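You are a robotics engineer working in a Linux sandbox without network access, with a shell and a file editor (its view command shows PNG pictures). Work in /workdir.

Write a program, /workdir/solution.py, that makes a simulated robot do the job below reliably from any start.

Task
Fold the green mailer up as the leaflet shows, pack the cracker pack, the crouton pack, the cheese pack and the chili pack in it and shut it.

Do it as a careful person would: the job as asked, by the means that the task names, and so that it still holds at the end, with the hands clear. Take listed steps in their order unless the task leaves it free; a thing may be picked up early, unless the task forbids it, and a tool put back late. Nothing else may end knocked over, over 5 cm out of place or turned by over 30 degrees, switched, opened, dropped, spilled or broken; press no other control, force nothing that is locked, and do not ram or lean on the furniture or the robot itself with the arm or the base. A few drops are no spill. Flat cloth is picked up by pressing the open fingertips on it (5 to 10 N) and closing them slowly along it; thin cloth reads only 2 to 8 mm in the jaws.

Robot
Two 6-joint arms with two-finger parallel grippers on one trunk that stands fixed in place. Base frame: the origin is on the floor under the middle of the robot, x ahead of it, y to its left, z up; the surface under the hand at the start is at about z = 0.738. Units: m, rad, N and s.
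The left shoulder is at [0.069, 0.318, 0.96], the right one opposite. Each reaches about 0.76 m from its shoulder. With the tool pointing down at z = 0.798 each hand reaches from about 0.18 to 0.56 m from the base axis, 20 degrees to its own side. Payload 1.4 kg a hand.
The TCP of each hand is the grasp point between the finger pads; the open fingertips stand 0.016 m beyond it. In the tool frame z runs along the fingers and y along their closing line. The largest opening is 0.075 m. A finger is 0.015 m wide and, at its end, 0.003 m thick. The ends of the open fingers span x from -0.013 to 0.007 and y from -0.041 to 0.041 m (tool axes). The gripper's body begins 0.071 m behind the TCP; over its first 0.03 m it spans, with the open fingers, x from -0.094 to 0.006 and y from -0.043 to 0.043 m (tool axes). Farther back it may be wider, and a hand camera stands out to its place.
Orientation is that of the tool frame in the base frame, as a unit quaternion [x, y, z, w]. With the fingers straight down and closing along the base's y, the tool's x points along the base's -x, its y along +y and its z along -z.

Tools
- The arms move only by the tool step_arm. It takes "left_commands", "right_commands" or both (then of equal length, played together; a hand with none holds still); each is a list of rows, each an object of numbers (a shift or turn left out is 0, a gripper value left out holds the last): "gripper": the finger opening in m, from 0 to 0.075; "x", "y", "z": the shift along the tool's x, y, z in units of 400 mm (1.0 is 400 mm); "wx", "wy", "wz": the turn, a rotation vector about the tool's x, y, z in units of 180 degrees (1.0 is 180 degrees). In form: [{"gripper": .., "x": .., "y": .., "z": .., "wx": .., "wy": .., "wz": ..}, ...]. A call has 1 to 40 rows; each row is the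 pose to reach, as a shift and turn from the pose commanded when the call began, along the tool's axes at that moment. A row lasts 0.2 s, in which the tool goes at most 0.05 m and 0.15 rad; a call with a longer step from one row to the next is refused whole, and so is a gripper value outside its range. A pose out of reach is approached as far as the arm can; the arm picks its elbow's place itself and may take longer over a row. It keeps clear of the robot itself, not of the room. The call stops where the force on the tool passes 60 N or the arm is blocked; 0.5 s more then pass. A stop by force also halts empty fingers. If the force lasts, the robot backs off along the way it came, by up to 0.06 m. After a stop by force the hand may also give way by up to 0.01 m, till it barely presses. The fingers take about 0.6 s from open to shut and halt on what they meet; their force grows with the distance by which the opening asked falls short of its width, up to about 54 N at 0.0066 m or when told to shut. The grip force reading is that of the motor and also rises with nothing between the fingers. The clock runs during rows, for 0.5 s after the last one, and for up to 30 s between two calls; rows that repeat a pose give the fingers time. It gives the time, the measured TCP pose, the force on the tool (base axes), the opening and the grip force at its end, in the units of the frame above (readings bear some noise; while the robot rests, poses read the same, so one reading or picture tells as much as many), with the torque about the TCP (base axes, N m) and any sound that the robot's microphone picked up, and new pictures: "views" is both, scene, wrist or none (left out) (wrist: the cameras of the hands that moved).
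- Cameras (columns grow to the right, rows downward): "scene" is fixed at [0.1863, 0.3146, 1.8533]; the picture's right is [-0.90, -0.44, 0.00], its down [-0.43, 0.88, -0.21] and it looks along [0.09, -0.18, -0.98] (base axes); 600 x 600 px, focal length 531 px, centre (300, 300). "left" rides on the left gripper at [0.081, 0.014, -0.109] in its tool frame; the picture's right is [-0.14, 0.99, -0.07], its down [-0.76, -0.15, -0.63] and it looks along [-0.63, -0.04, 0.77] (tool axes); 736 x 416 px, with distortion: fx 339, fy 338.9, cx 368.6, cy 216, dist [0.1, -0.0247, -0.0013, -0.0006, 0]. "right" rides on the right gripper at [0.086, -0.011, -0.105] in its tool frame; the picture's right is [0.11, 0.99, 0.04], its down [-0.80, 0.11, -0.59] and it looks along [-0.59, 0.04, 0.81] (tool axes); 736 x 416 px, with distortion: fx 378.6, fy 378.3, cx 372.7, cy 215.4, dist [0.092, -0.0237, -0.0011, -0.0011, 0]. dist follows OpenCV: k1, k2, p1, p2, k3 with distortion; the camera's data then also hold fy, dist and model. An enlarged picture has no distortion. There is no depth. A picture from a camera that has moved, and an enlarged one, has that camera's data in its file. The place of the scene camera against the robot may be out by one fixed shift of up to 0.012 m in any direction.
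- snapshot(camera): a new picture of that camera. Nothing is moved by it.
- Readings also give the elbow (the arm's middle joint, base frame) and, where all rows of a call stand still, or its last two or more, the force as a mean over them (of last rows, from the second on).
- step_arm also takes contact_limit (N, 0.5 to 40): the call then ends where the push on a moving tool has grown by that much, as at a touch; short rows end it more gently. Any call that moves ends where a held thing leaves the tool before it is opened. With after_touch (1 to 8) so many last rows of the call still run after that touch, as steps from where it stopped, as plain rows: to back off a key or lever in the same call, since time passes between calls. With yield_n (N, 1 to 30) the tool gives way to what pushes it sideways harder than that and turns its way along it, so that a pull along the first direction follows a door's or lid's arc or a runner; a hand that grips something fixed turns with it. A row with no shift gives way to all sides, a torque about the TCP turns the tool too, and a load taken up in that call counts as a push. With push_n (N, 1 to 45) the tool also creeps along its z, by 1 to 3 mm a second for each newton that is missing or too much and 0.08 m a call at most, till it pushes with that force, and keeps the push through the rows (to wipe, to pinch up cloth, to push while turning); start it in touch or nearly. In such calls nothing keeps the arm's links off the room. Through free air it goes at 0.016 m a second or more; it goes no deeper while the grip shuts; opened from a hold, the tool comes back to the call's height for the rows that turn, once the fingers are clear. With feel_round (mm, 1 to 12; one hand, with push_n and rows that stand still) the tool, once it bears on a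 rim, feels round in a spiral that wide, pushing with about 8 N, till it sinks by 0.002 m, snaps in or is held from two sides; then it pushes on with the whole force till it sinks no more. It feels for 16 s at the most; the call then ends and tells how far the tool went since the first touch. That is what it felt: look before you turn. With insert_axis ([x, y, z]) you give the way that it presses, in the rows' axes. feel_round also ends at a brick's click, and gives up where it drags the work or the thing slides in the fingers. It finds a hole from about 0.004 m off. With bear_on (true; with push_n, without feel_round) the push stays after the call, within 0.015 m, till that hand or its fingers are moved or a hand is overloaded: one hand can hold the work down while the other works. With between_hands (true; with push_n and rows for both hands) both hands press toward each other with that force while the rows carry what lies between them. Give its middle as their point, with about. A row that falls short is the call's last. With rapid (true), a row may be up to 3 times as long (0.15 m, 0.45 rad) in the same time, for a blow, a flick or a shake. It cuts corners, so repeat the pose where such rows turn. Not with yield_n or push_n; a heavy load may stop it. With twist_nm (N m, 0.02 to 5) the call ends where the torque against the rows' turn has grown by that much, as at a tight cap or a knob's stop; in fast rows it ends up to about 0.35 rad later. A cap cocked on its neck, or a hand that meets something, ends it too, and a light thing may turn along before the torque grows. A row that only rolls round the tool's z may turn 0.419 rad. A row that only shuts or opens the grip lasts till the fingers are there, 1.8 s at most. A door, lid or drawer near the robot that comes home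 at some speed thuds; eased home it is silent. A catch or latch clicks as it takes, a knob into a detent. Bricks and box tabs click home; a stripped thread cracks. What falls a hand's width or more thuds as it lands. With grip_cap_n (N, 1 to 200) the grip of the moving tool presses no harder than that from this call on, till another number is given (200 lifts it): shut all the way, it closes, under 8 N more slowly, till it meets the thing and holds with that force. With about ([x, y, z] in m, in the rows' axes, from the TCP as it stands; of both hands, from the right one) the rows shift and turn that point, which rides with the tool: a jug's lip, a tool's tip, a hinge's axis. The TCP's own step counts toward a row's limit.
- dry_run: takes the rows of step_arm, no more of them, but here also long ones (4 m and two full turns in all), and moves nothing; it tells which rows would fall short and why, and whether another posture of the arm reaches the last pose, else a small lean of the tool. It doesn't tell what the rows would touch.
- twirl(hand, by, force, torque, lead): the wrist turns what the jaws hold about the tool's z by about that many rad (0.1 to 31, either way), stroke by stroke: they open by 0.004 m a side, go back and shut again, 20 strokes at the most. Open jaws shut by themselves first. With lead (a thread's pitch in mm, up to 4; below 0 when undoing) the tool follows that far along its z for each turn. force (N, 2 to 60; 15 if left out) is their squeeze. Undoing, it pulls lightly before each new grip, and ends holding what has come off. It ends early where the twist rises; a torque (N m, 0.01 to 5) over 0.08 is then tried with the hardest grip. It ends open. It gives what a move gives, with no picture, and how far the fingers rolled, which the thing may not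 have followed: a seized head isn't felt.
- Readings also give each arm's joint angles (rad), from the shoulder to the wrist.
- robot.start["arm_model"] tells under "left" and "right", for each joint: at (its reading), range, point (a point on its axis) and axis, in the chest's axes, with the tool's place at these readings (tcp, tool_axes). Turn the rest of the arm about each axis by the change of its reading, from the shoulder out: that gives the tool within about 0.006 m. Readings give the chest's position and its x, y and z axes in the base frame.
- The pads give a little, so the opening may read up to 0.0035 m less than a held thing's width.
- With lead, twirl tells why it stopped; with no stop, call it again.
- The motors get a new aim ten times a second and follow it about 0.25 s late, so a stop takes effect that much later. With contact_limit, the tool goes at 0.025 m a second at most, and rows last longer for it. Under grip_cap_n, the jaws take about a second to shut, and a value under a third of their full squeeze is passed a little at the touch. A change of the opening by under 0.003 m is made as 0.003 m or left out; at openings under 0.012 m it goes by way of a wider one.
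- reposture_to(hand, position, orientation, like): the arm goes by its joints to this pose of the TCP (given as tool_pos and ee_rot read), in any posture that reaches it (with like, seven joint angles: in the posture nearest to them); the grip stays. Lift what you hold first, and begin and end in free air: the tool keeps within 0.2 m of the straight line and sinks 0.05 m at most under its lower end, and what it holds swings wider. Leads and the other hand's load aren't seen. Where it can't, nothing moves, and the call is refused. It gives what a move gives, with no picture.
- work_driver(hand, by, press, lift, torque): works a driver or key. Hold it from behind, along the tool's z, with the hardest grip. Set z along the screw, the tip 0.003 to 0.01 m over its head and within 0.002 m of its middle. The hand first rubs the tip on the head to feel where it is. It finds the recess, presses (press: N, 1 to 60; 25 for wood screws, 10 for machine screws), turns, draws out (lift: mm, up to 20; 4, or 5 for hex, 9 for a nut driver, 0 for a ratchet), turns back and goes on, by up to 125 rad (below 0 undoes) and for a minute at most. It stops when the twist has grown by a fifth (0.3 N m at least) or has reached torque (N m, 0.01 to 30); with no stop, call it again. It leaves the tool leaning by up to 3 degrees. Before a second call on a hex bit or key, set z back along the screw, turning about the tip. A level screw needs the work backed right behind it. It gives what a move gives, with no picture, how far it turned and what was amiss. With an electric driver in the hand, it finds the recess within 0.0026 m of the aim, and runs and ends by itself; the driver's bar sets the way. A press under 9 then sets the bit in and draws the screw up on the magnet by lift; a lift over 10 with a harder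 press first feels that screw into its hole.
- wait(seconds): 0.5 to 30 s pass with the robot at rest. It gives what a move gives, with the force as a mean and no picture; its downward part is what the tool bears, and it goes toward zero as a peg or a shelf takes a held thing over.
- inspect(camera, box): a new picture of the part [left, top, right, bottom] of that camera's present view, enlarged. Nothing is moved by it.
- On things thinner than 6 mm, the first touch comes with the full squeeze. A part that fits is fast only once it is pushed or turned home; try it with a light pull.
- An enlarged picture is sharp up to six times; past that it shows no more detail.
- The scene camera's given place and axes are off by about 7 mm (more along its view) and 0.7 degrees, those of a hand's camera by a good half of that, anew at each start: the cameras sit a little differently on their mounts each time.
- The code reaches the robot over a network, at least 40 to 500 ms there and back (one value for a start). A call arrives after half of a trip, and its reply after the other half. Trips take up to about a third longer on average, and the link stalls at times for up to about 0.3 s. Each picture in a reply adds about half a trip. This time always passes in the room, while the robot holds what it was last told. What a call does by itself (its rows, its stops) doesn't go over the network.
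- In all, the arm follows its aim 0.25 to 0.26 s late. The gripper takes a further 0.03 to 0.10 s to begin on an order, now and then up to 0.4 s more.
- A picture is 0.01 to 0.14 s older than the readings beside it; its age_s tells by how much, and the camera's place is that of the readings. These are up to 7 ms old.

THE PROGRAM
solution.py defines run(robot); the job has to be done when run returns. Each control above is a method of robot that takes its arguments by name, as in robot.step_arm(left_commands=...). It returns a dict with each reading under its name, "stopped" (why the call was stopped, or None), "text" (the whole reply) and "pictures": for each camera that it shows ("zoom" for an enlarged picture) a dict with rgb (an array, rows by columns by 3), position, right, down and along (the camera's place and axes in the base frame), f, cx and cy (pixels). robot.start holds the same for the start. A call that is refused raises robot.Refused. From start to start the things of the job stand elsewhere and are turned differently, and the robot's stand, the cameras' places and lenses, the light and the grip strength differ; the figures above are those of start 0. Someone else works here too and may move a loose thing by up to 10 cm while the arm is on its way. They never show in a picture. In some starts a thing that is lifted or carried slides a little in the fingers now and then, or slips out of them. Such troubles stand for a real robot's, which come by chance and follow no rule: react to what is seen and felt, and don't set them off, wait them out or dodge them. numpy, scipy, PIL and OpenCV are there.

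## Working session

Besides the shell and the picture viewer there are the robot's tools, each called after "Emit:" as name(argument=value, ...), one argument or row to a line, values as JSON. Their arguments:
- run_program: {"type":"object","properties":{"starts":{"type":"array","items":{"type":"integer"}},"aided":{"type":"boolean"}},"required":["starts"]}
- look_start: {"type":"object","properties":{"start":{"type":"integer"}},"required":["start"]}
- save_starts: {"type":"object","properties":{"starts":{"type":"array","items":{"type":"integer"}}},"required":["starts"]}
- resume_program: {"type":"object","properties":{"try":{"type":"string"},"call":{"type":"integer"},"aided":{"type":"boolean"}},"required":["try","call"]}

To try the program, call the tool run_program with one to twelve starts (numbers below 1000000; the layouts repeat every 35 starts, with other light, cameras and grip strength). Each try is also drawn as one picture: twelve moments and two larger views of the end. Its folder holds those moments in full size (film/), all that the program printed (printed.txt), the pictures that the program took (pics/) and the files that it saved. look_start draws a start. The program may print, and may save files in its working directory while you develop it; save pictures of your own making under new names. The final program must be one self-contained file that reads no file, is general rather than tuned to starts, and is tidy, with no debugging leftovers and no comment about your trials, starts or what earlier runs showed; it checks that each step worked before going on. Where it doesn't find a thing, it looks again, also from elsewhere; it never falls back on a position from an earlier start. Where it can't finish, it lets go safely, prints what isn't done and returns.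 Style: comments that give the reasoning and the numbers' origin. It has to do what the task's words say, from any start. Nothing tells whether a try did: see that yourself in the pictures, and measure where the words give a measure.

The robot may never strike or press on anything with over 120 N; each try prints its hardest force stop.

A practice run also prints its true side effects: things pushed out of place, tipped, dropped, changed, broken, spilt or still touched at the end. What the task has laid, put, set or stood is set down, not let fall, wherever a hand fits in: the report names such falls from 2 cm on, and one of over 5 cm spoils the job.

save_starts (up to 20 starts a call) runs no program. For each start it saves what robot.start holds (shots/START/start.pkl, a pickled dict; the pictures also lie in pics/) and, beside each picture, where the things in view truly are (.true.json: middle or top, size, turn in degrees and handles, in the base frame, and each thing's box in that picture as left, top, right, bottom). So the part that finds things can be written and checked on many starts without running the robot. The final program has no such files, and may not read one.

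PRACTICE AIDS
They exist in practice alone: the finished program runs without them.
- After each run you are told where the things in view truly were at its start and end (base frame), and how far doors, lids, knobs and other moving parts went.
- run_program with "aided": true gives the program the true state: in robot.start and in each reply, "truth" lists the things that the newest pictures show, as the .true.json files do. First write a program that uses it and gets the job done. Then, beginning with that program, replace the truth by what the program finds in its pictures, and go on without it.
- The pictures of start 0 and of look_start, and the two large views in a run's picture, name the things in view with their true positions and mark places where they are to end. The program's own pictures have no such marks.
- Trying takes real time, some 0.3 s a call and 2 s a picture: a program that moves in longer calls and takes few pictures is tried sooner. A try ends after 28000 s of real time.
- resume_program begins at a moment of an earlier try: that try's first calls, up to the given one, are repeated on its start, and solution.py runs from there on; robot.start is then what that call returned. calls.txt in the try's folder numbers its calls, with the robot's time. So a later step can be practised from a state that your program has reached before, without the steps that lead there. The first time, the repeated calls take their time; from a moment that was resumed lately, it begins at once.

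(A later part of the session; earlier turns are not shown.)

```bash
cd /workdir && cat src/b_vision.py
```

```text
# ---------------------------------------------------------------- seeing the mailer

class View:
    """A picture without distortion, with its camera and its pixels sorted by colour."""

    def __init__(self, picture, arm=None):
        self.lens = np.array([[picture["f"], 0, picture["cx"] - 0.5],
                              [0, picture.get("fy", picture["f"]), picture["cy"] - 0.5],
                              [0, 0, 1]])
        self.rgb = np.ascontiguousarray(picture["rgb"], np.uint8)
        if picture.get("dist") is not None:
            self.rgb = cv2.undistort(self.rgb, self.lens, np.array(picture["dist"], float))
        self.arm = arm
        self.given = (arm and arm.read, 1000 * np.array(picture["position"]),
                      np.array([picture["right"], picture["down"], picture["along"]]).T)
        self.place_camera()
        self.free = np.uint8(self.rgb.any(-1))          # what the hand itself doesn't hide
        for part in hand_shape(arm.width, 4)[:3] if arm else ():
            tip, axes = arm.place()
            cv2.fillPoly(self.free, [cv2.convexHull(np.int32(self.pixels(tip + part @ axes.T)))], 0)
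        self.sort_pixels()

    def sort_pixels(self):
        """Sets the masks of the board, the table, the packs, and of what tells of the board."""
        # Of their summed channels, the board has about 0.12 more green than red, and the table
        # and the board's cut edges at least 0.14 more red than blue.
        red, green, blue = cv2.split(cv2.GaussianBlur(self.rgb.astype(np.float32), (0, 0), 0.7))
        total = red + green + blue + 20
        warmth = (red - blue) / total
        greenness = (green - red) / total * ((warmth < 0.17) & (green > blue))
        board = np.median(np.append(greenness[greenness > 0.065], 0.12))
        self.mask = np.float32(np.clip((greenness / board - 0.25) / 0.3, 0, 1))
        table = cv2.erode(np.uint8((warmth > 0.07) & (self.mask < 0.1)), np.ones((3, 3))) * self.free > 0
        # In log colour ratios, the wood, grey things and their blends lie within 0.05 of one
        # line, and the packs' yellow, orange, red and blue 0.15 to 1 away from it.
        logs = np.log(cv2.GaussianBlur(self.rgb.astype(np.float32), (0, 0), 1) + 10)
        ratios = logs[..., :2] - logs[..., 1:]
        wood = np.median(np.vstack([ratios[table], [0.25, 0.25]]), 0)
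        share = np.clip(ratios @ wood / (wood @ wood), 0, 1.15)
        oddness = np.linalg.norm(ratios - share[..., None] * wood, axis=-1) * (self.mask < 0.3)
        self.hue = np.int16(wrap(heading(np.moveaxis(ratios, -1, 0)) + 30))    # rises from blue to yellow
        self.wood = (share > 0.6) * self.free
        self.vivid = (oddness > 0.125) * self.free
        # Gloss may give the yellow pack's top the very hue of the wood. But it is 0.3 or more
        # lighter than the wood around it, whose planks differ by about 0.1.
        light = logs[..., 0]
        ground = np.where(self.wood, light, np.median(np.append(light[self.wood > 0], 5)))
        ground = cv2.medianBlur(np.uint8(45 * ground[::4, ::4] + 0.5), 61) / 45
        lighter = np.maximum(light - cv2.resize(ground, light.shape[::-1]), 0)
        pale = (np.hypot(oddness / 0.09, lighter / 0.2) > 1) & (self.wood | (red > 245))
        self.tinted = self.vivid | pale * self.free
        # The table and the white leaflet tell that there is no board. The dark hands and the packs
        # may hide it, as the white arms do from the scene camera, and in deep shade it is black.
        white = (total > 0.8 * np.median(np.append(total[table], 500))) & bool(self.arm)
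        known = np.uint8((self.mask > 0.5) | (warmth > 0.07) | white)
        known = cv2.erode(cv2.dilate(known, np.ones((5, 5))), np.ones((7, 7))) * self.free
        packs = cv2.dilate(cv2.erode(self.vivid, np.ones((7, 7))), np.ones((13, 13)))
        self.known = known * (1 - packs) * ((total > 60) | (self.mask > 0.5))

    def place_camera(self):
        self.position, self.axes = self.arm.camera(*self.given) if self.arm else self.given[1:]

    def pixels(self, points):
        local = (points - self.position) @ self.axes
        depth = np.maximum(local[..., 2:], 10)
        return local[..., :2] / depth * np.diag(self.lens)[:2] + self.lens[:2, 2]

    def spot(self, pixel, height):
        """The point at this height that a pixel shows."""
        ray = self.axes @ np.linalg.solve(self.lens, (*pixel, 1))
        return self.position + ray * (height - self.position[2]) / min(ray[2], -1e-3)

    def sample(self, image, points):
        """The image's values at a grid of points; 0 outside the picture."""
        return cv2.remap(image, self.pixels(points).astype(np.float32), None, cv2.INTER_LINEAR)


def blank_panels():
    """The die-cut as measured in pictures of the flat blank: for each panel its parent, the
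    way it extends from its crease, the crease's distance that way, and its outline. X runs
    along the mailer to its right and Y toward the lid, from the middle of its floor."""
    def both(*half):
        return list(half) + [(-x, y) for x, y in reversed(half)]

    panels = {
        "floor": (None, None, None, both((103.2, -64), (103.2, 64))),
        "front wall": ("floor", (0, -1), 64, both(
            (100, -64), (100, -126.4), (11, -126.4), (9.5, -121), (4, -116))),
        "back wall": ("floor", (0, 1), 64, both((100, 64), (100, 127.1))),
        "lid": ("back wall", (0, 1), 127.1, both((92.2, 127.1), (92.2, 251.7))),
        "tuck flap": ("lid", (0, 1), 251.7, both(
            (87.7, 251.7), (87.7, 290), (82, 302.5), (69, 309.6))),
    }
    ear = [(100, 66.3), (155, 66.3), (159.5, 71.7), (159.5, 109), (134, 123), (100, 125.3)]
    for side, word in SIDE_NAME.items():
        for name, parent, crease, outline in (
                ("front ear", "front wall", 100, [(x, -y) for x, y in ear]),
                ("back ear", "back wall", 100, ear),
                ("outer wall", "floor", 103.2,
                 [(103.2, -65.3), (166.3, -65.3), (166.3, 65.3), (103.2, 65.3)]),
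                ("wall top", word + " outer wall", 166.3,
                 [(166.3, -63), (173.1, -61), (173.1, 61), (166.3, 63)]),
                ("inner wall", word + " wall top", 173.1,
                 [(173.1, -61), (233.8, -58), (233.8, 58), (173.1, 61)]),
                ("lid wing", "lid", 92.2,
                 [(92.2, 130), (102, 131.8), (109.3, 135.5), (120, 144), (130, 156), (146, 182),
                  (146, 226.5), (92.2, 246)])):
            panels[word + " " + name] = (parent, (side, 0), crease,
                                         [(side * x, y) for x, y in outline])
    return panels


BOARD = 3.0
PANELS = blank_panels()
OUTLINES = [np.array([(x, y, 0) for x, y in panel[3]], float) for panel in PANELS.values()]
CORNERS = np.concatenate(OUTLINES)
PANEL_NUMBERS = np.arange(len(PANELS))[:, None]
PANEL_MAP = np.full((701, 701), -1, np.int32)    # the panel at each mm of the flat blank
for _index, _outline in enumerate(OUTLINES):
    cv2.fillPoly(PANEL_MAP, [np.int32(16 * (_outline[:, :2] + 350))], _index, shift=4)


def panel_at(points):
    cells = np.clip(points[..., :2] + 350.5, 0, 700).astype(int)
    return PANEL_MAP[cells[..., 1], cells[..., 0]]


def cut_edges():
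    """The cut edges in short pieces, and the slots: their panels, corners and outward directions."""
    names, pieces = list(PANELS), []
    for index, outline in enumerate(OUTLINES):
        sense = np.sign(cv2.contourArea(np.float32(outline[:, :2]), oriented=True))
        for a, b in zip(outline, np.roll(outline, -1, 0)):
            length = np.linalg.norm(b - a)
            out = sense * np.cross(b - a, UP) / length
            marks = np.linspace(a, b, int(length / 10) + 2)
            for c, d in zip(marks, marks[1:]):
                other = panel_at((c + d) / 2 + 2 * out)
                if other < 0 or not (PANELS[names[other]][0] == names[index]
                                     or PANELS[names[index]][0] == names[other]):
                    half = UP * BOARD / 2
                    pieces.append((index, [c - half, d - half, d + half, c + half], out))
    slot = np.array([(94.9, 21, 1.5), (98.5, 21, 1.5), (98.5, 46.3, 1.5), (94.9, 46.3, 1.5)])
    pieces += [(0, slot * (x, y, 1), UP) for x in (-1, 1) for y in (-1, 1)]
    return [np.array(column) for column in zip(*pieces)]


EDGE_PANEL, EDGE_CORNERS, EDGE_OUT = cut_edges()
STANCE = ("x", "y", "yaw")
POSE = ("x", "y", "z", "roll", "pitch", "yaw")


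class Thing(dict):
    """The values that describe a thing (z is the table's height), found by drawing it as a
    view would show it and comparing that with the view's mask."""

    def __missing__(self, name):
        return 0.0

    def but(self, changes):
        return type(self)({**self, **changes})

    @property
    def axes(self):
        return rx(self["roll"]) @ ry(self["pitch"]) @ rz(self["yaw"])

    def at(self, *point):
        """A point of the thing's frame (Z from the table) in the base frame."""
        return np.array([self["x"], self["y"], self["z"]]) + self.axes @ point

    def local(self, point):
        return (point - self.at(0, 0, 0)) @ self.axes

    def aim(self, point, axes, force=(0, 0, 0), **more):
        """An aim given in the thing's frame."""
        return Aim(self.at(*point), self.axes @ axes, self.axes @ force, **more)

    def misfit(self, views, blur):
        """The difference between drawing and pictures, smoothed over blur pixels."""
        parts = []
        for view in views:
            gap = (self.draw(view) - view.mask) * view.known
            gap = cv2.resize(gap, None, fx=1 / blur, fy=1 / blur, interpolation=cv2.INTER_AREA)
            parts.append(blur * cv2.GaussianBlur(gap, (0, 0), 1).ravel())
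        return np.concatenate(parts)

    def mismatch(self, views, blur=2):
        """About the number of pixels that the drawing gets wrong."""
        return float(np.sum(self.misfit(views, blur) ** 2))

    def scanned(self, views, choices, blur=3):
        """This thing with that one of the choices of changes that the views bear out best."""
        return min(map(self.but, choices), key=lambda thing: thing.mismatch(views, blur))

    def fitted(self, views, names, blurs=(8, 4, 2)):
        """This thing with the named values fitted to the views, from coarse to fine."""
        # Each unit moves the outline by about a millimetre.
        units = np.array([0.3 if name in POSE[3:] else 1.0 for name in names])
        best = self

        def moved(by):
            return best.but({name: best[name] + d for name, d in zip(names, by * units)})

        for blur in blurs:
            gap = best.misfit(views, blur)
            for _ in range(8):
                slopes = np.array([moved(d).misfit(views, blur) - moved(-d).misfit(views, blur)
                                   for d in np.eye(len(names)) * blur / 4]) / (blur / 2)
                # The damping leaves alone what the views don't show.
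                step = -np.linalg.solve(slopes @ slopes.T + np.eye(len(names)) / blur, slopes @ gap)
                options = [(thing.misfit(views, blur), thing)
                           for thing in (moved(step * gain) for gain in (0.5, 1, 2))]
                new_gap, new = min(options, key=lambda pair: pair[0] @ pair[0])
                if new_gap @ new_gap >= gap @ gap:
                    break
                gap, best = new_gap, new
                if np.abs(step).max() < blur / 10:
                    break
        return best


class Mailer(Thing):
    """The mailer's pose and, under each panel's name, how far its crease is folded."""

    def off(self, other):
        """How far the floor's back corners lie from the other's, at most."""
        return max(np.linalg.norm((self.at(x, 64, 0) - other.at(x, 64, 0))[:2]) for x in (-100, 100))

    def frames(self):
        """The turns and the shifts that take the flat blank's points to each panel."""
        frames = {"floor": (self.axes, self.at(0, 0, BOARD / 2))}
        for name, (parent, way, crease, _) in list(PANELS.items())[1:]:
            axes, shift = frames[parent]
            pivot = crease * np.array([*way, 0])
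            folded = axes @ turn(np.radians(self[name]) * np.array([way[1], -way[0], 0]))
            frames[name] = (folded, shift + (axes - folded) @ pivot)
        return [np.array(column) for column in zip(*frames.values())]

    def crossed(self, starts, ends):
        """For each panel and each of these lines, whether the line passes through the panel."""
        axes, shifts = self.frames()
        starts, ends = ((points - shifts[:, None]) @ axes for points in (starts, ends))
        share = starts[..., 2] / (starts[..., 2] - ends[..., 2] + 1e-9)
        hits = panel_at(starts + share[..., None] * (ends - starts))
        return (hits == PANEL_NUMBERS) & (share > 0) & (share < 1)

    def draw(self, view):
        """1 where the view would show the green faces, else 0."""
        axes, shifts = self.frames()
        image = np.zeros(view.mask.shape, np.uint8)
        for outline, frame, shift in zip(OUTLINES, axes, shifts):
            for face in (-BOARD / 2, BOARD / 2):
                corners = view.pixels((outline + face * UP) @ frame.T + shift)
                cv2.fillPoly(image, [np.int32(16 * corners)], 1, shift=4)
        # Cut edges are tan. One shows if it faces the camera and no other panel lies between.
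        quads = EDGE_CORNERS @ axes[EDGE_PANEL].transpose(0, 2, 1) + shifts[EDGE_PANEL, None]
        eyes = np.einsum("pi,pij->pj", view.position - shifts, axes)
        facing = np.sum((eyes[EDGE_PANEL] - EDGE_CORNERS.mean(1)) * EDGE_OUT, 1) > 0
        quads, others = quads[facing], EDGE_PANEL[facing] != PANEL_NUMBERS
        hidden = (self.crossed(quads.mean(1), view.position) & others).any(0)
        if not hidden.all():
            cv2.fillPoly(image, np.int32(16 * view.pixels(quads[~hidden])), 0, shift=4)
        return image

    def doubt(self, views):
        """The share of its drawing that the views don't show as board; all, if they hide it."""
        drawn = [self.draw(view) * view.known for view in views]
        green = sum(np.sum(part * view.mask) for part, view in zip(drawn, views))
        return 1 - green / max(sum(map(np.sum, drawn)), 4000)

    def in_way_of(self, aim):
        """Whether the hand would come within 3 mm of a raised panel at this aim."""
        for part in hand_shape(aim.grip, 3):
            corners = aim.tip + part @ aim.axes.T
            corners[:, 2] = np.maximum(corners[:, 2], self["z"] + 2 * BOARD)
            if self.crossed(*corners[np.triu_indices(len(part), 1), :]).any():
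                return True
        return False

    def shadow(self, grid):
        """1 in the cells of a map of the table that the mailer covers, else 0."""
        image = np.zeros(grid.shape[:2], np.uint8)
        for outline, axes, shift in zip(OUTLINES, *self.frames()):
            cells = (outline @ axes.T + shift - grid[0, 0])[:, :2] / CELL
            cv2.fillPoly(image, [np.int32(16 * cells)], 1, shift=4)
        return image


CELL = 5.0                             # of the maps of the table seen from above


def table_grid(height):
    x, y = np.meshgrid(np.arange(-150, 1100, CELL), np.arange(-750, 950, CELL))
    return np.dstack([x, y, np.full_like(x, height)])


def find_blank(view, height):
    """Searches the whole table for the flat blank; None if the view shows too little of it."""
    grid = table_grid(height)
    votes = view.sample((2 * view.mask - 1) * view.known, grid)
    reach = int(350 / CELL)
    x, y = np.meshgrid(*[CELL * np.arange(-reach, reach + 1)] * 2)
    found = []
    for yaw in range(-270, 90, 4):
        shape = np.float32(panel_at(np.dstack([x, y, 0 * x]) @ rz(yaw)) >= 0)
        pattern = 2 * shape - cv2.dilate(shape, np.ones((7, 7)))
        _, score, _, (column, row) = cv2.minMaxLoc(cv2.matchTemplate(votes, pattern, cv2.TM_CCORR))
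        found.append((score / np.abs(pattern).sum(), yaw, *grid[row + reach, column + reach]))
    score, yaw, x, y, z = max(found)
    return Mailer(x=x, y=y, z=z, yaw=yaw) if score > 0.35 else None


def sight_blank(view, guess):
    """The flat blank's place and axes in the camera's frame; None if it doesn't fit well."""
    for start in (guess, None):
        start = start or find_blank(view, guess["z"])
        if start:
            seen = start.fitted([view], STANCE, (16,)).fitted([view], POSE)
            if np.sum(seen.draw(view) * view.known) > 15000 and seen.doubt([view]) < 0.04:
                return (seen.at(0, 0, 0) - view.position) @ view.axes, view.axes.T @ seen.axes
    return None


def calibrate(arms, batches):
    """Sets the arms' errors so that all sightings of a batch agree on one blank, lying level.

    A batch is a list of (view, place, axes) as sight_blank gives them. Returns the last blank."""
    def seen(view, place, axes):
        view.place_camera()
        return view.position + view.axes @ place, view.axes @ axes

    def gaps(values):
        for arm, scores in zip(arms, np.split(values[:count], 2)):
            arm.assume(scores)
        rows = [values[:count]]
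        for batch, (x, y, yaw) in zip(batches, values[count + 1:].reshape(-1, 3)):
            for place, axes in (seen(*sighting) for sighting in batch):
                # One sighting is good to about 1 mm and 0.2 degrees; wild ones count less.
                gap = np.r_[place - (x, y, values[count]), turn_of(axes @ rz(-yaw)) / 0.0035]
                rows.append(gap / (1 + gap @ gap / 25) ** 0.25)
        return np.concatenate(rows)

    count, commands = 2 * len(ERROR_SPREAD), [arm.command(arm.aim) - arm.trim for arm in arms]
    firsts = [seen(*batch[0]) for batch in batches]
    start = np.concatenate([arm.scores for arm in arms] + [firsts[0][0][2:]]
                           + [(*place[:2], heading(axes[:, 0])) for place, axes in firsts])
    values = start + least_squares(lambda d: gaps(start + d), 0 * start, method="lm",
                                   ftol=1e-3).x
    gaps(values)
    for arm, q in zip(arms, commands):          # the same command now stands for another aim
        arm.aim = Aim(*arm.place(q), grip=arm.aim.grip)
    return Mailer(x=values[-3], y=values[-2], z=values[count], yaw=wrap(values[-1] + 90) - 90)


# ---------------------------------------------------------------- seeing the table and the packs

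PACK_HEIGHT = 17.0                     # all four, within 2 mm
# The lines of the cracker pack's print, as measured in pictures: each one's place across the pack,
# half its length and its height, and how dark it is.
PRINT_LINES = ((17.5, 19, 3, 0.3), (5.7, 15.5, 6, 1), (-8.3, 20.5, 6, 1), (-17.5, 12.5, 3, 0.3))


class Pack(Thing):
    """A pack lying flat, its length along its X."""

    @property
    def area(self):
        return self["length"] * self["width"]

    def covers(self, point, margin):
        return all(np.abs(self.local(point))[:2] < np.array([self["length"], self["width"]]) / 2 + margin)

    def draw(self, view):
        corners = np.array([self.at(x * self["length"], y * self["width"], z) for x in (-0.5, 0.5)
                            for y in (-0.5, 0.5) for z in (0, PACK_HEIGHT)])
        hull = cv2.convexHull(np.int32(16 * view.pixels(corners)))
        return cv2.fillPoly(np.zeros(view.mask.shape, np.uint8), [hull], 1, shift=4)


def distance(one, other):
    return np.hypot(one["x"] - other["x"], one["y"] - other["y"])


def within_reach(pack, mailer):
    """Whether it lies by the mailer, and near enough to a shoulder for that hand to get there."""
    return distance(pack, mailer) < 620 and np.hypot(pack["x"] - 60, abs(pack["y"]) - 300) < 790


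def outlines_of(mask):
    return cv2.findContours(np.uint8(mask), cv2.RETR_EXTERNAL, cv2.CHAIN_APPROX_NONE)[0]


def pack_around(points, height):
    """The smallest pack that covers these points of the table."""
    (x, y), (a, b), yaw = cv2.minAreaRect(np.float32(points)[:, :2].copy())
    return Pack(x=x, y=y, z=height, yaw=yaw + 90 * (b > a), length=max(a, b), width=min(a, b))


def packs_of(pixels, clear, view, height, split=True):
    """The packs that the patches of these pixels show, where the view is clear. One is marked
    as whole if neither the fingers nor another pack border on it."""
    packs = []
    pixels = cv2.morphologyEx(pixels, cv2.MORPH_OPEN, np.ones((3, 3)))
    for outline in outlines_of(cv2.morphologyEx(pixels, cv2.MORPH_CLOSE, np.ones((5, 5)))):
        hull = cv2.convexHull(outline)
        pack = pack_around([view.spot(pixel, height + PACK_HEIGHT) for pixel in hull[:, 0]], height)
        if pack["width"] < 25 or pack["length"] > 220:
            continue
        patch = copy(view)
        patch.mask, patch.known = cv2.fillPoly(0 * view.mask, [hull], 1), clear
        pack = pack.fitted([patch], STANCE + ("length", "width"), (4, 2))
        if pack["width"] > pack["length"]:
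            pack.update(length=pack["width"], width=pack["length"], yaw=pack["yaw"] + 90)
        # One pack's hues span up to 20 degrees, and those of any two lie over 30 apart.
        low, high = np.percentile(view.hue[pixels * patch.mask > 0], (15, 85))
        if split and high - low > 27:
            parts = [pixels * patch.mask * (sign * (view.hue - (low + high) / 2) > 0) for sign in (-1, 1)]
            pair = [pack for part, other in (parts, parts[::-1]) for pack in packs_of(
                part, clear * (1 - cv2.dilate(other, np.ones((5, 5)))), view, height, False)]
            if len(pair) == 2 and distance(*pair) > 30:
                packs += pair
                continue
        if (45 < pack["length"] < 98 and 30 < pack["width"] < 60
                and pack.mismatch([patch]) < 0.06 * patch.mask.sum()):
            rim = cv2.erode(view.free, np.ones((7, 7)), borderValue=0)[outline[:, 0, 1], outline[:, 0, 0]]
            packs.append(pack.but(dict(whole=split and rim.mean() > 0.85)))
    return packs


def printed_packs(clear, view, height):
    """The cracker pack as its print shows it, since its yellow may be the very colour of the wood.

    Seen from above in cells of 2 mm, the print matches by about 0.85, and other things by 0.7."""
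    def square(reach):
        x, y = np.meshgrid(*[np.arange(-reach, reach + 1, 2.0)] * 2)
        return np.dstack([x, y, 0 * x])

    grid, found = square(340) + (*view.position[:2], height + PACK_HEIGHT), []
    red = view.sample(cv2.GaussianBlur(np.float32(view.rgb[..., 0]), (0, 0), 1), grid)
    ink = 1 - (red + 10) / (cv2.morphologyEx(red, cv2.MORPH_CLOSE, np.ones((9, 9))) + 10)
    ink = cv2.GaussianBlur(ink * view.sample(clear, grid), (0, 0), 0.7)
    # A least contrast of 0.04 keeps the wood's grain from matching.
    contrast = np.sqrt(cv2.blur(ink ** 2, (25, 25)) - cv2.blur(ink, (25, 25)) ** 2 + 0.04 ** 2)
    weight = (cv2.blur(np.float32(view.sample(view.wood, grid)), (21, 21)) > 0.85) / contrast
    for yaw in range(0, 360, 4):
        x, y, _ = np.moveaxis(square(24) @ rz(yaw), -1, 0)
        lines = sum(tone * np.clip(a - abs(x), 0, 2) * np.clip(b - abs(y - middle), 0, 2)
                    for middle, a, b, tone in PRINT_LINES)
        match = weight * cv2.filter2D(ink, -1, (lines - lines.mean()) / lines.std() / lines.size)
        found.append((match.max(), yaw, *grid.reshape(-1, 3)[match.argmax(), :2]))
    score, yaw, x, y = max(found)
    return [Pack(x=x, y=y, z=height, yaw=yaw, length=75, width=48, whole=True)] if score > 0.72 else []


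def packs_in(view, height, without=()):
    """The packs that a near view shows on ground of this height, less the given ones."""
    clear = view.free
    for pack in without:
        clear = clear * (1 - cv2.dilate(pack.draw(view), np.ones((11, 11))))
    packs, pale = (packs_of(pixels * clear, clear, view, height) for pixels in (view.vivid, view.tinted))
    # The vivid pixels give the truest outline, unless they are only a part of the pack.
    for more, gain in ((pale, 1.13), (printed_packs(clear, view, height), 1.2)):
        more = [seen for seen in more
                if all(distance(seen, pack) > 35 or seen.area > gain * pack.area for pack in packs)]
        packs = more + [pack for pack in packs if all(distance(seen, pack) > 35 for seen in more)]
    return packs


class Table:
    """A map of the table: where it is bare, and where things of a pack's colour and size lie."""

    def __init__(self, views, blank):
        self.grid = table_grid(blank["z"])
        total, wood, vivid, tinted = np.zeros((4, *self.grid.shape[:2]))
        raised = self.grid + UP * PACK_HEIGHT / 2
        for view in views:
            # Steep, near views count most; the scene camera, which is uncalibrated, least.
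            away = view.position - self.grid
            weight = (away[..., 2] / np.sum(away ** 2, -1) * 400) ** 2 * (1 if view.arm else 0.01)
            total += weight * view.sample(view.free, self.grid)
            wood += weight * view.sample(view.wood, self.grid)
            vivid += weight * view.sample(view.vivid, raised)
            tinted += weight * view.sample(view.vivid | view.tinted * view.wood, raised)
        top = np.uint8((wood > 0.6 * total) | (panel_at(blank.local(self.grid)) >= 0))
        self.packs = []
        # The yellow pack may be only tinted, but so may a shine on the table right beside a pack.
        for votes, share, longest in ((tinted, 0.4, 125), (vivid, 0.4, 125), (vivid, 0.75, 170)):
            marked = votes > share * total
            for step in (cv2.MORPH_CLOSE, cv2.MORPH_OPEN):
                marked = cv2.morphologyEx(np.uint8(marked), step, np.ones((3, 3)))
            for outline in outlines_of(marked):
                pack = pack_around(self.grid[outline[:, 0, 1], outline[:, 0, 0]], blank["z"])
                patch = cv2.fillPoly(0 * top, [outline], 1)
                around = cv2.dilate(patch, np.ones((15, 15))) > patch
                # Two packs that touch make one patch, up to 170 mm long.
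                if (20 < pack["width"] and 35 < pack["length"] < longest and top[around].mean() > 0.55
                        and within_reach(pack, blank)
                        and all(distance(pack, other) > 45 for other in self.packs)):
                    self.packs.append(pack)
                    top |= patch
        self.top = cv2.morphologyEx(top, cv2.MORPH_CLOSE, np.ones((5, 5)))
        self.find_strip(total > 0, blank)
        self.top[self.grid @ self.ahead < self.edge] = 0        # where the blank overhangs

    def find_strip(self, seen, blank):
        """The widest free strip before the robot: from the table's edge to the leaflet."""
        middle = blank.at(0, 60, 0)
        others = self.grid[seen & (cv2.morphologyEx(1 - self.top, cv2.MORPH_OPEN,
                                                    np.ones((7, 7))) > 0)]
        strips = []
        for yaw in range(-45, 46):
            ahead, aside = ((others - middle) @ rz(yaw)).T[:2]
            ahead = np.append(ahead[np.abs(aside) < 280], (-400, 500))
            near, far = ahead[ahead < 0].max(), ahead[ahead > 0].min()
            strips.append((far - near, yaw, near, far))
        _, self.yaw, near, far = max(strips)
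        self.ahead = rz(self.yaw)[:, 0]
        self.edge, self.leaflet = middle @ self.ahead + (near, far)

    def room(self, points):
        """How far points lie within the table's top."""
        return self.depth_in(self.top, points)

    def clearance(self, mailers, points):
        """How far points lie from the mailer in any of these poses."""
        return self.depth_in(1 - np.max([mailer.shadow(self.grid) for mailer in mailers], 0), points)

    def depth_in(self, area, points):
        cells = np.int32((np.array(points) - self.grid[0, 0]) / CELL + 0.5)
        return CELL * cv2.distanceTransform(area, cv2.DIST_L2, 5)[cells[..., 1], cells[..., 0]]
```

```bash
cd /workdir && cat tmp/tb.py; cat tmp/t63.py; ls runs | tail -40; ls runs/*/tb_*.pkz | wc -l
```

```text
import glob,json,sys,pickle,zlib
exec(''.join(open(f).read() for f in sorted(glob.glob('src/*.py'))))
np.set_printoptions(precision=2,suppress=True,linewidth=200)
def loadtb(f):
    d=pickle.loads(zlib.decompress(open(f,'rb').read()));V=[]
    for x in d['views']:
        v=View.__new__(View);vars(v).update(x);v.rgb=cv2.imdecode(x['rgb'],1);v.sort_pixels();V.append(v)
    return V,Mailer(d['blank']),d['T']
def maps(views,blank):
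    grid=table_grid(blank['z']);total, wood, vivid = np.zeros((3, *grid.shape[:2]))
    for view in views:
        away = view.position - grid
        weight = (away[..., 2] / np.sum(away ** 2, -1) * 400) ** 2 * (1 if view.arm else 0.01)
        total += weight * view.sample(view.free, grid)
        wood += weight * view.sample(view.wood, grid)
        vivid += weight * view.sample(view.vivid | view.tinted * view.wood,grid + UP * PACK_HEIGHT / 2)
    return grid,total,wood,vivid
if __name__=='__main__':
    ims=[]
    for k in (1,2):
        V,b,T=loadtb('runs/099_start85/tb_%d.pkz'%k);g,total,wood,vivid=maps(V,b)
        x=np.dstack([wood/(total+1e-9),(vivid>.4*total),vivid/(total+1e-9)]).clip(0,1)*255
        ims.append(cv2.resize(np.uint8(x).transpose(1,0,2)[::-1,::-1],None,fx=2,fy=2,interpolation=0))
    cv2.imwrite('tmp/z.png',np.hstack(ims))
import sys;sys.path.insert(0,'tmp')
from tb import *
for f in sorted(glob.glob('runs/*/tb_*.pkz'))[int(sys.argv[1])::2]:
    V,b,T=loadtb(f);t=Table(V,b);P={k[:3]:np.array(x['centre'][:2])*1000 for k,x in T.items() if k.endswith('pack') and 'centre' in x}
    singles=[s for v in V[-9:] if v.arm for s in packs_in(v,b['z']) if s.at(0,0,0)@t.ahead<t.leaflet];singles.sort(key=lambda s:not s['whole']);S=list(t.packs)
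    for s in singles:
        if distance(s,b)>85 and within_reach(s,b) and all(distance(s,p)>45 for p in S): S.append(s)
    def nm(p):
        k=min(P,key=lambda k:np.hypot(*(P[k]-(p['x'],p['y']))));return k if np.hypot(*(P[k]-(p['x'],p['y'])))<45 else '(%d,%d %dx%d)'%(p['x'],p['y'],p['length'],p['width'])
    a=sorted(map(nm,t.packs));c=[nm(p)+'w'*int(p['whole']) for p in S[len(t.packs):]]
    if a!=sorted(P) or c: print(f[5:].replace('start','').replace('.pkz',''),'miss',set(P)-set(a) or '','false',[x for x in a if x[0]=='('],'dup'*(len(set(a))<len(a)),'| singles',c)
108_start150
108_start151
108_start152
108_start153
108_start157
109_start20
109_start21
109_start22
109_start23
109_start24
109_start25
109_start26
109_start27
109_start28
109_start29
110_start188
110_start22
110_start55
110_start56
110_start57
110_start58
110_start59
110_start60
110_start61
110_start62
110_start63
110_start64
111_start57
112_start57
112_start58
112_start64
112_start90
112_start91
112_start92
112_start93
112_start94
112_start95
112_start96
112_start97
112_start99
70
```

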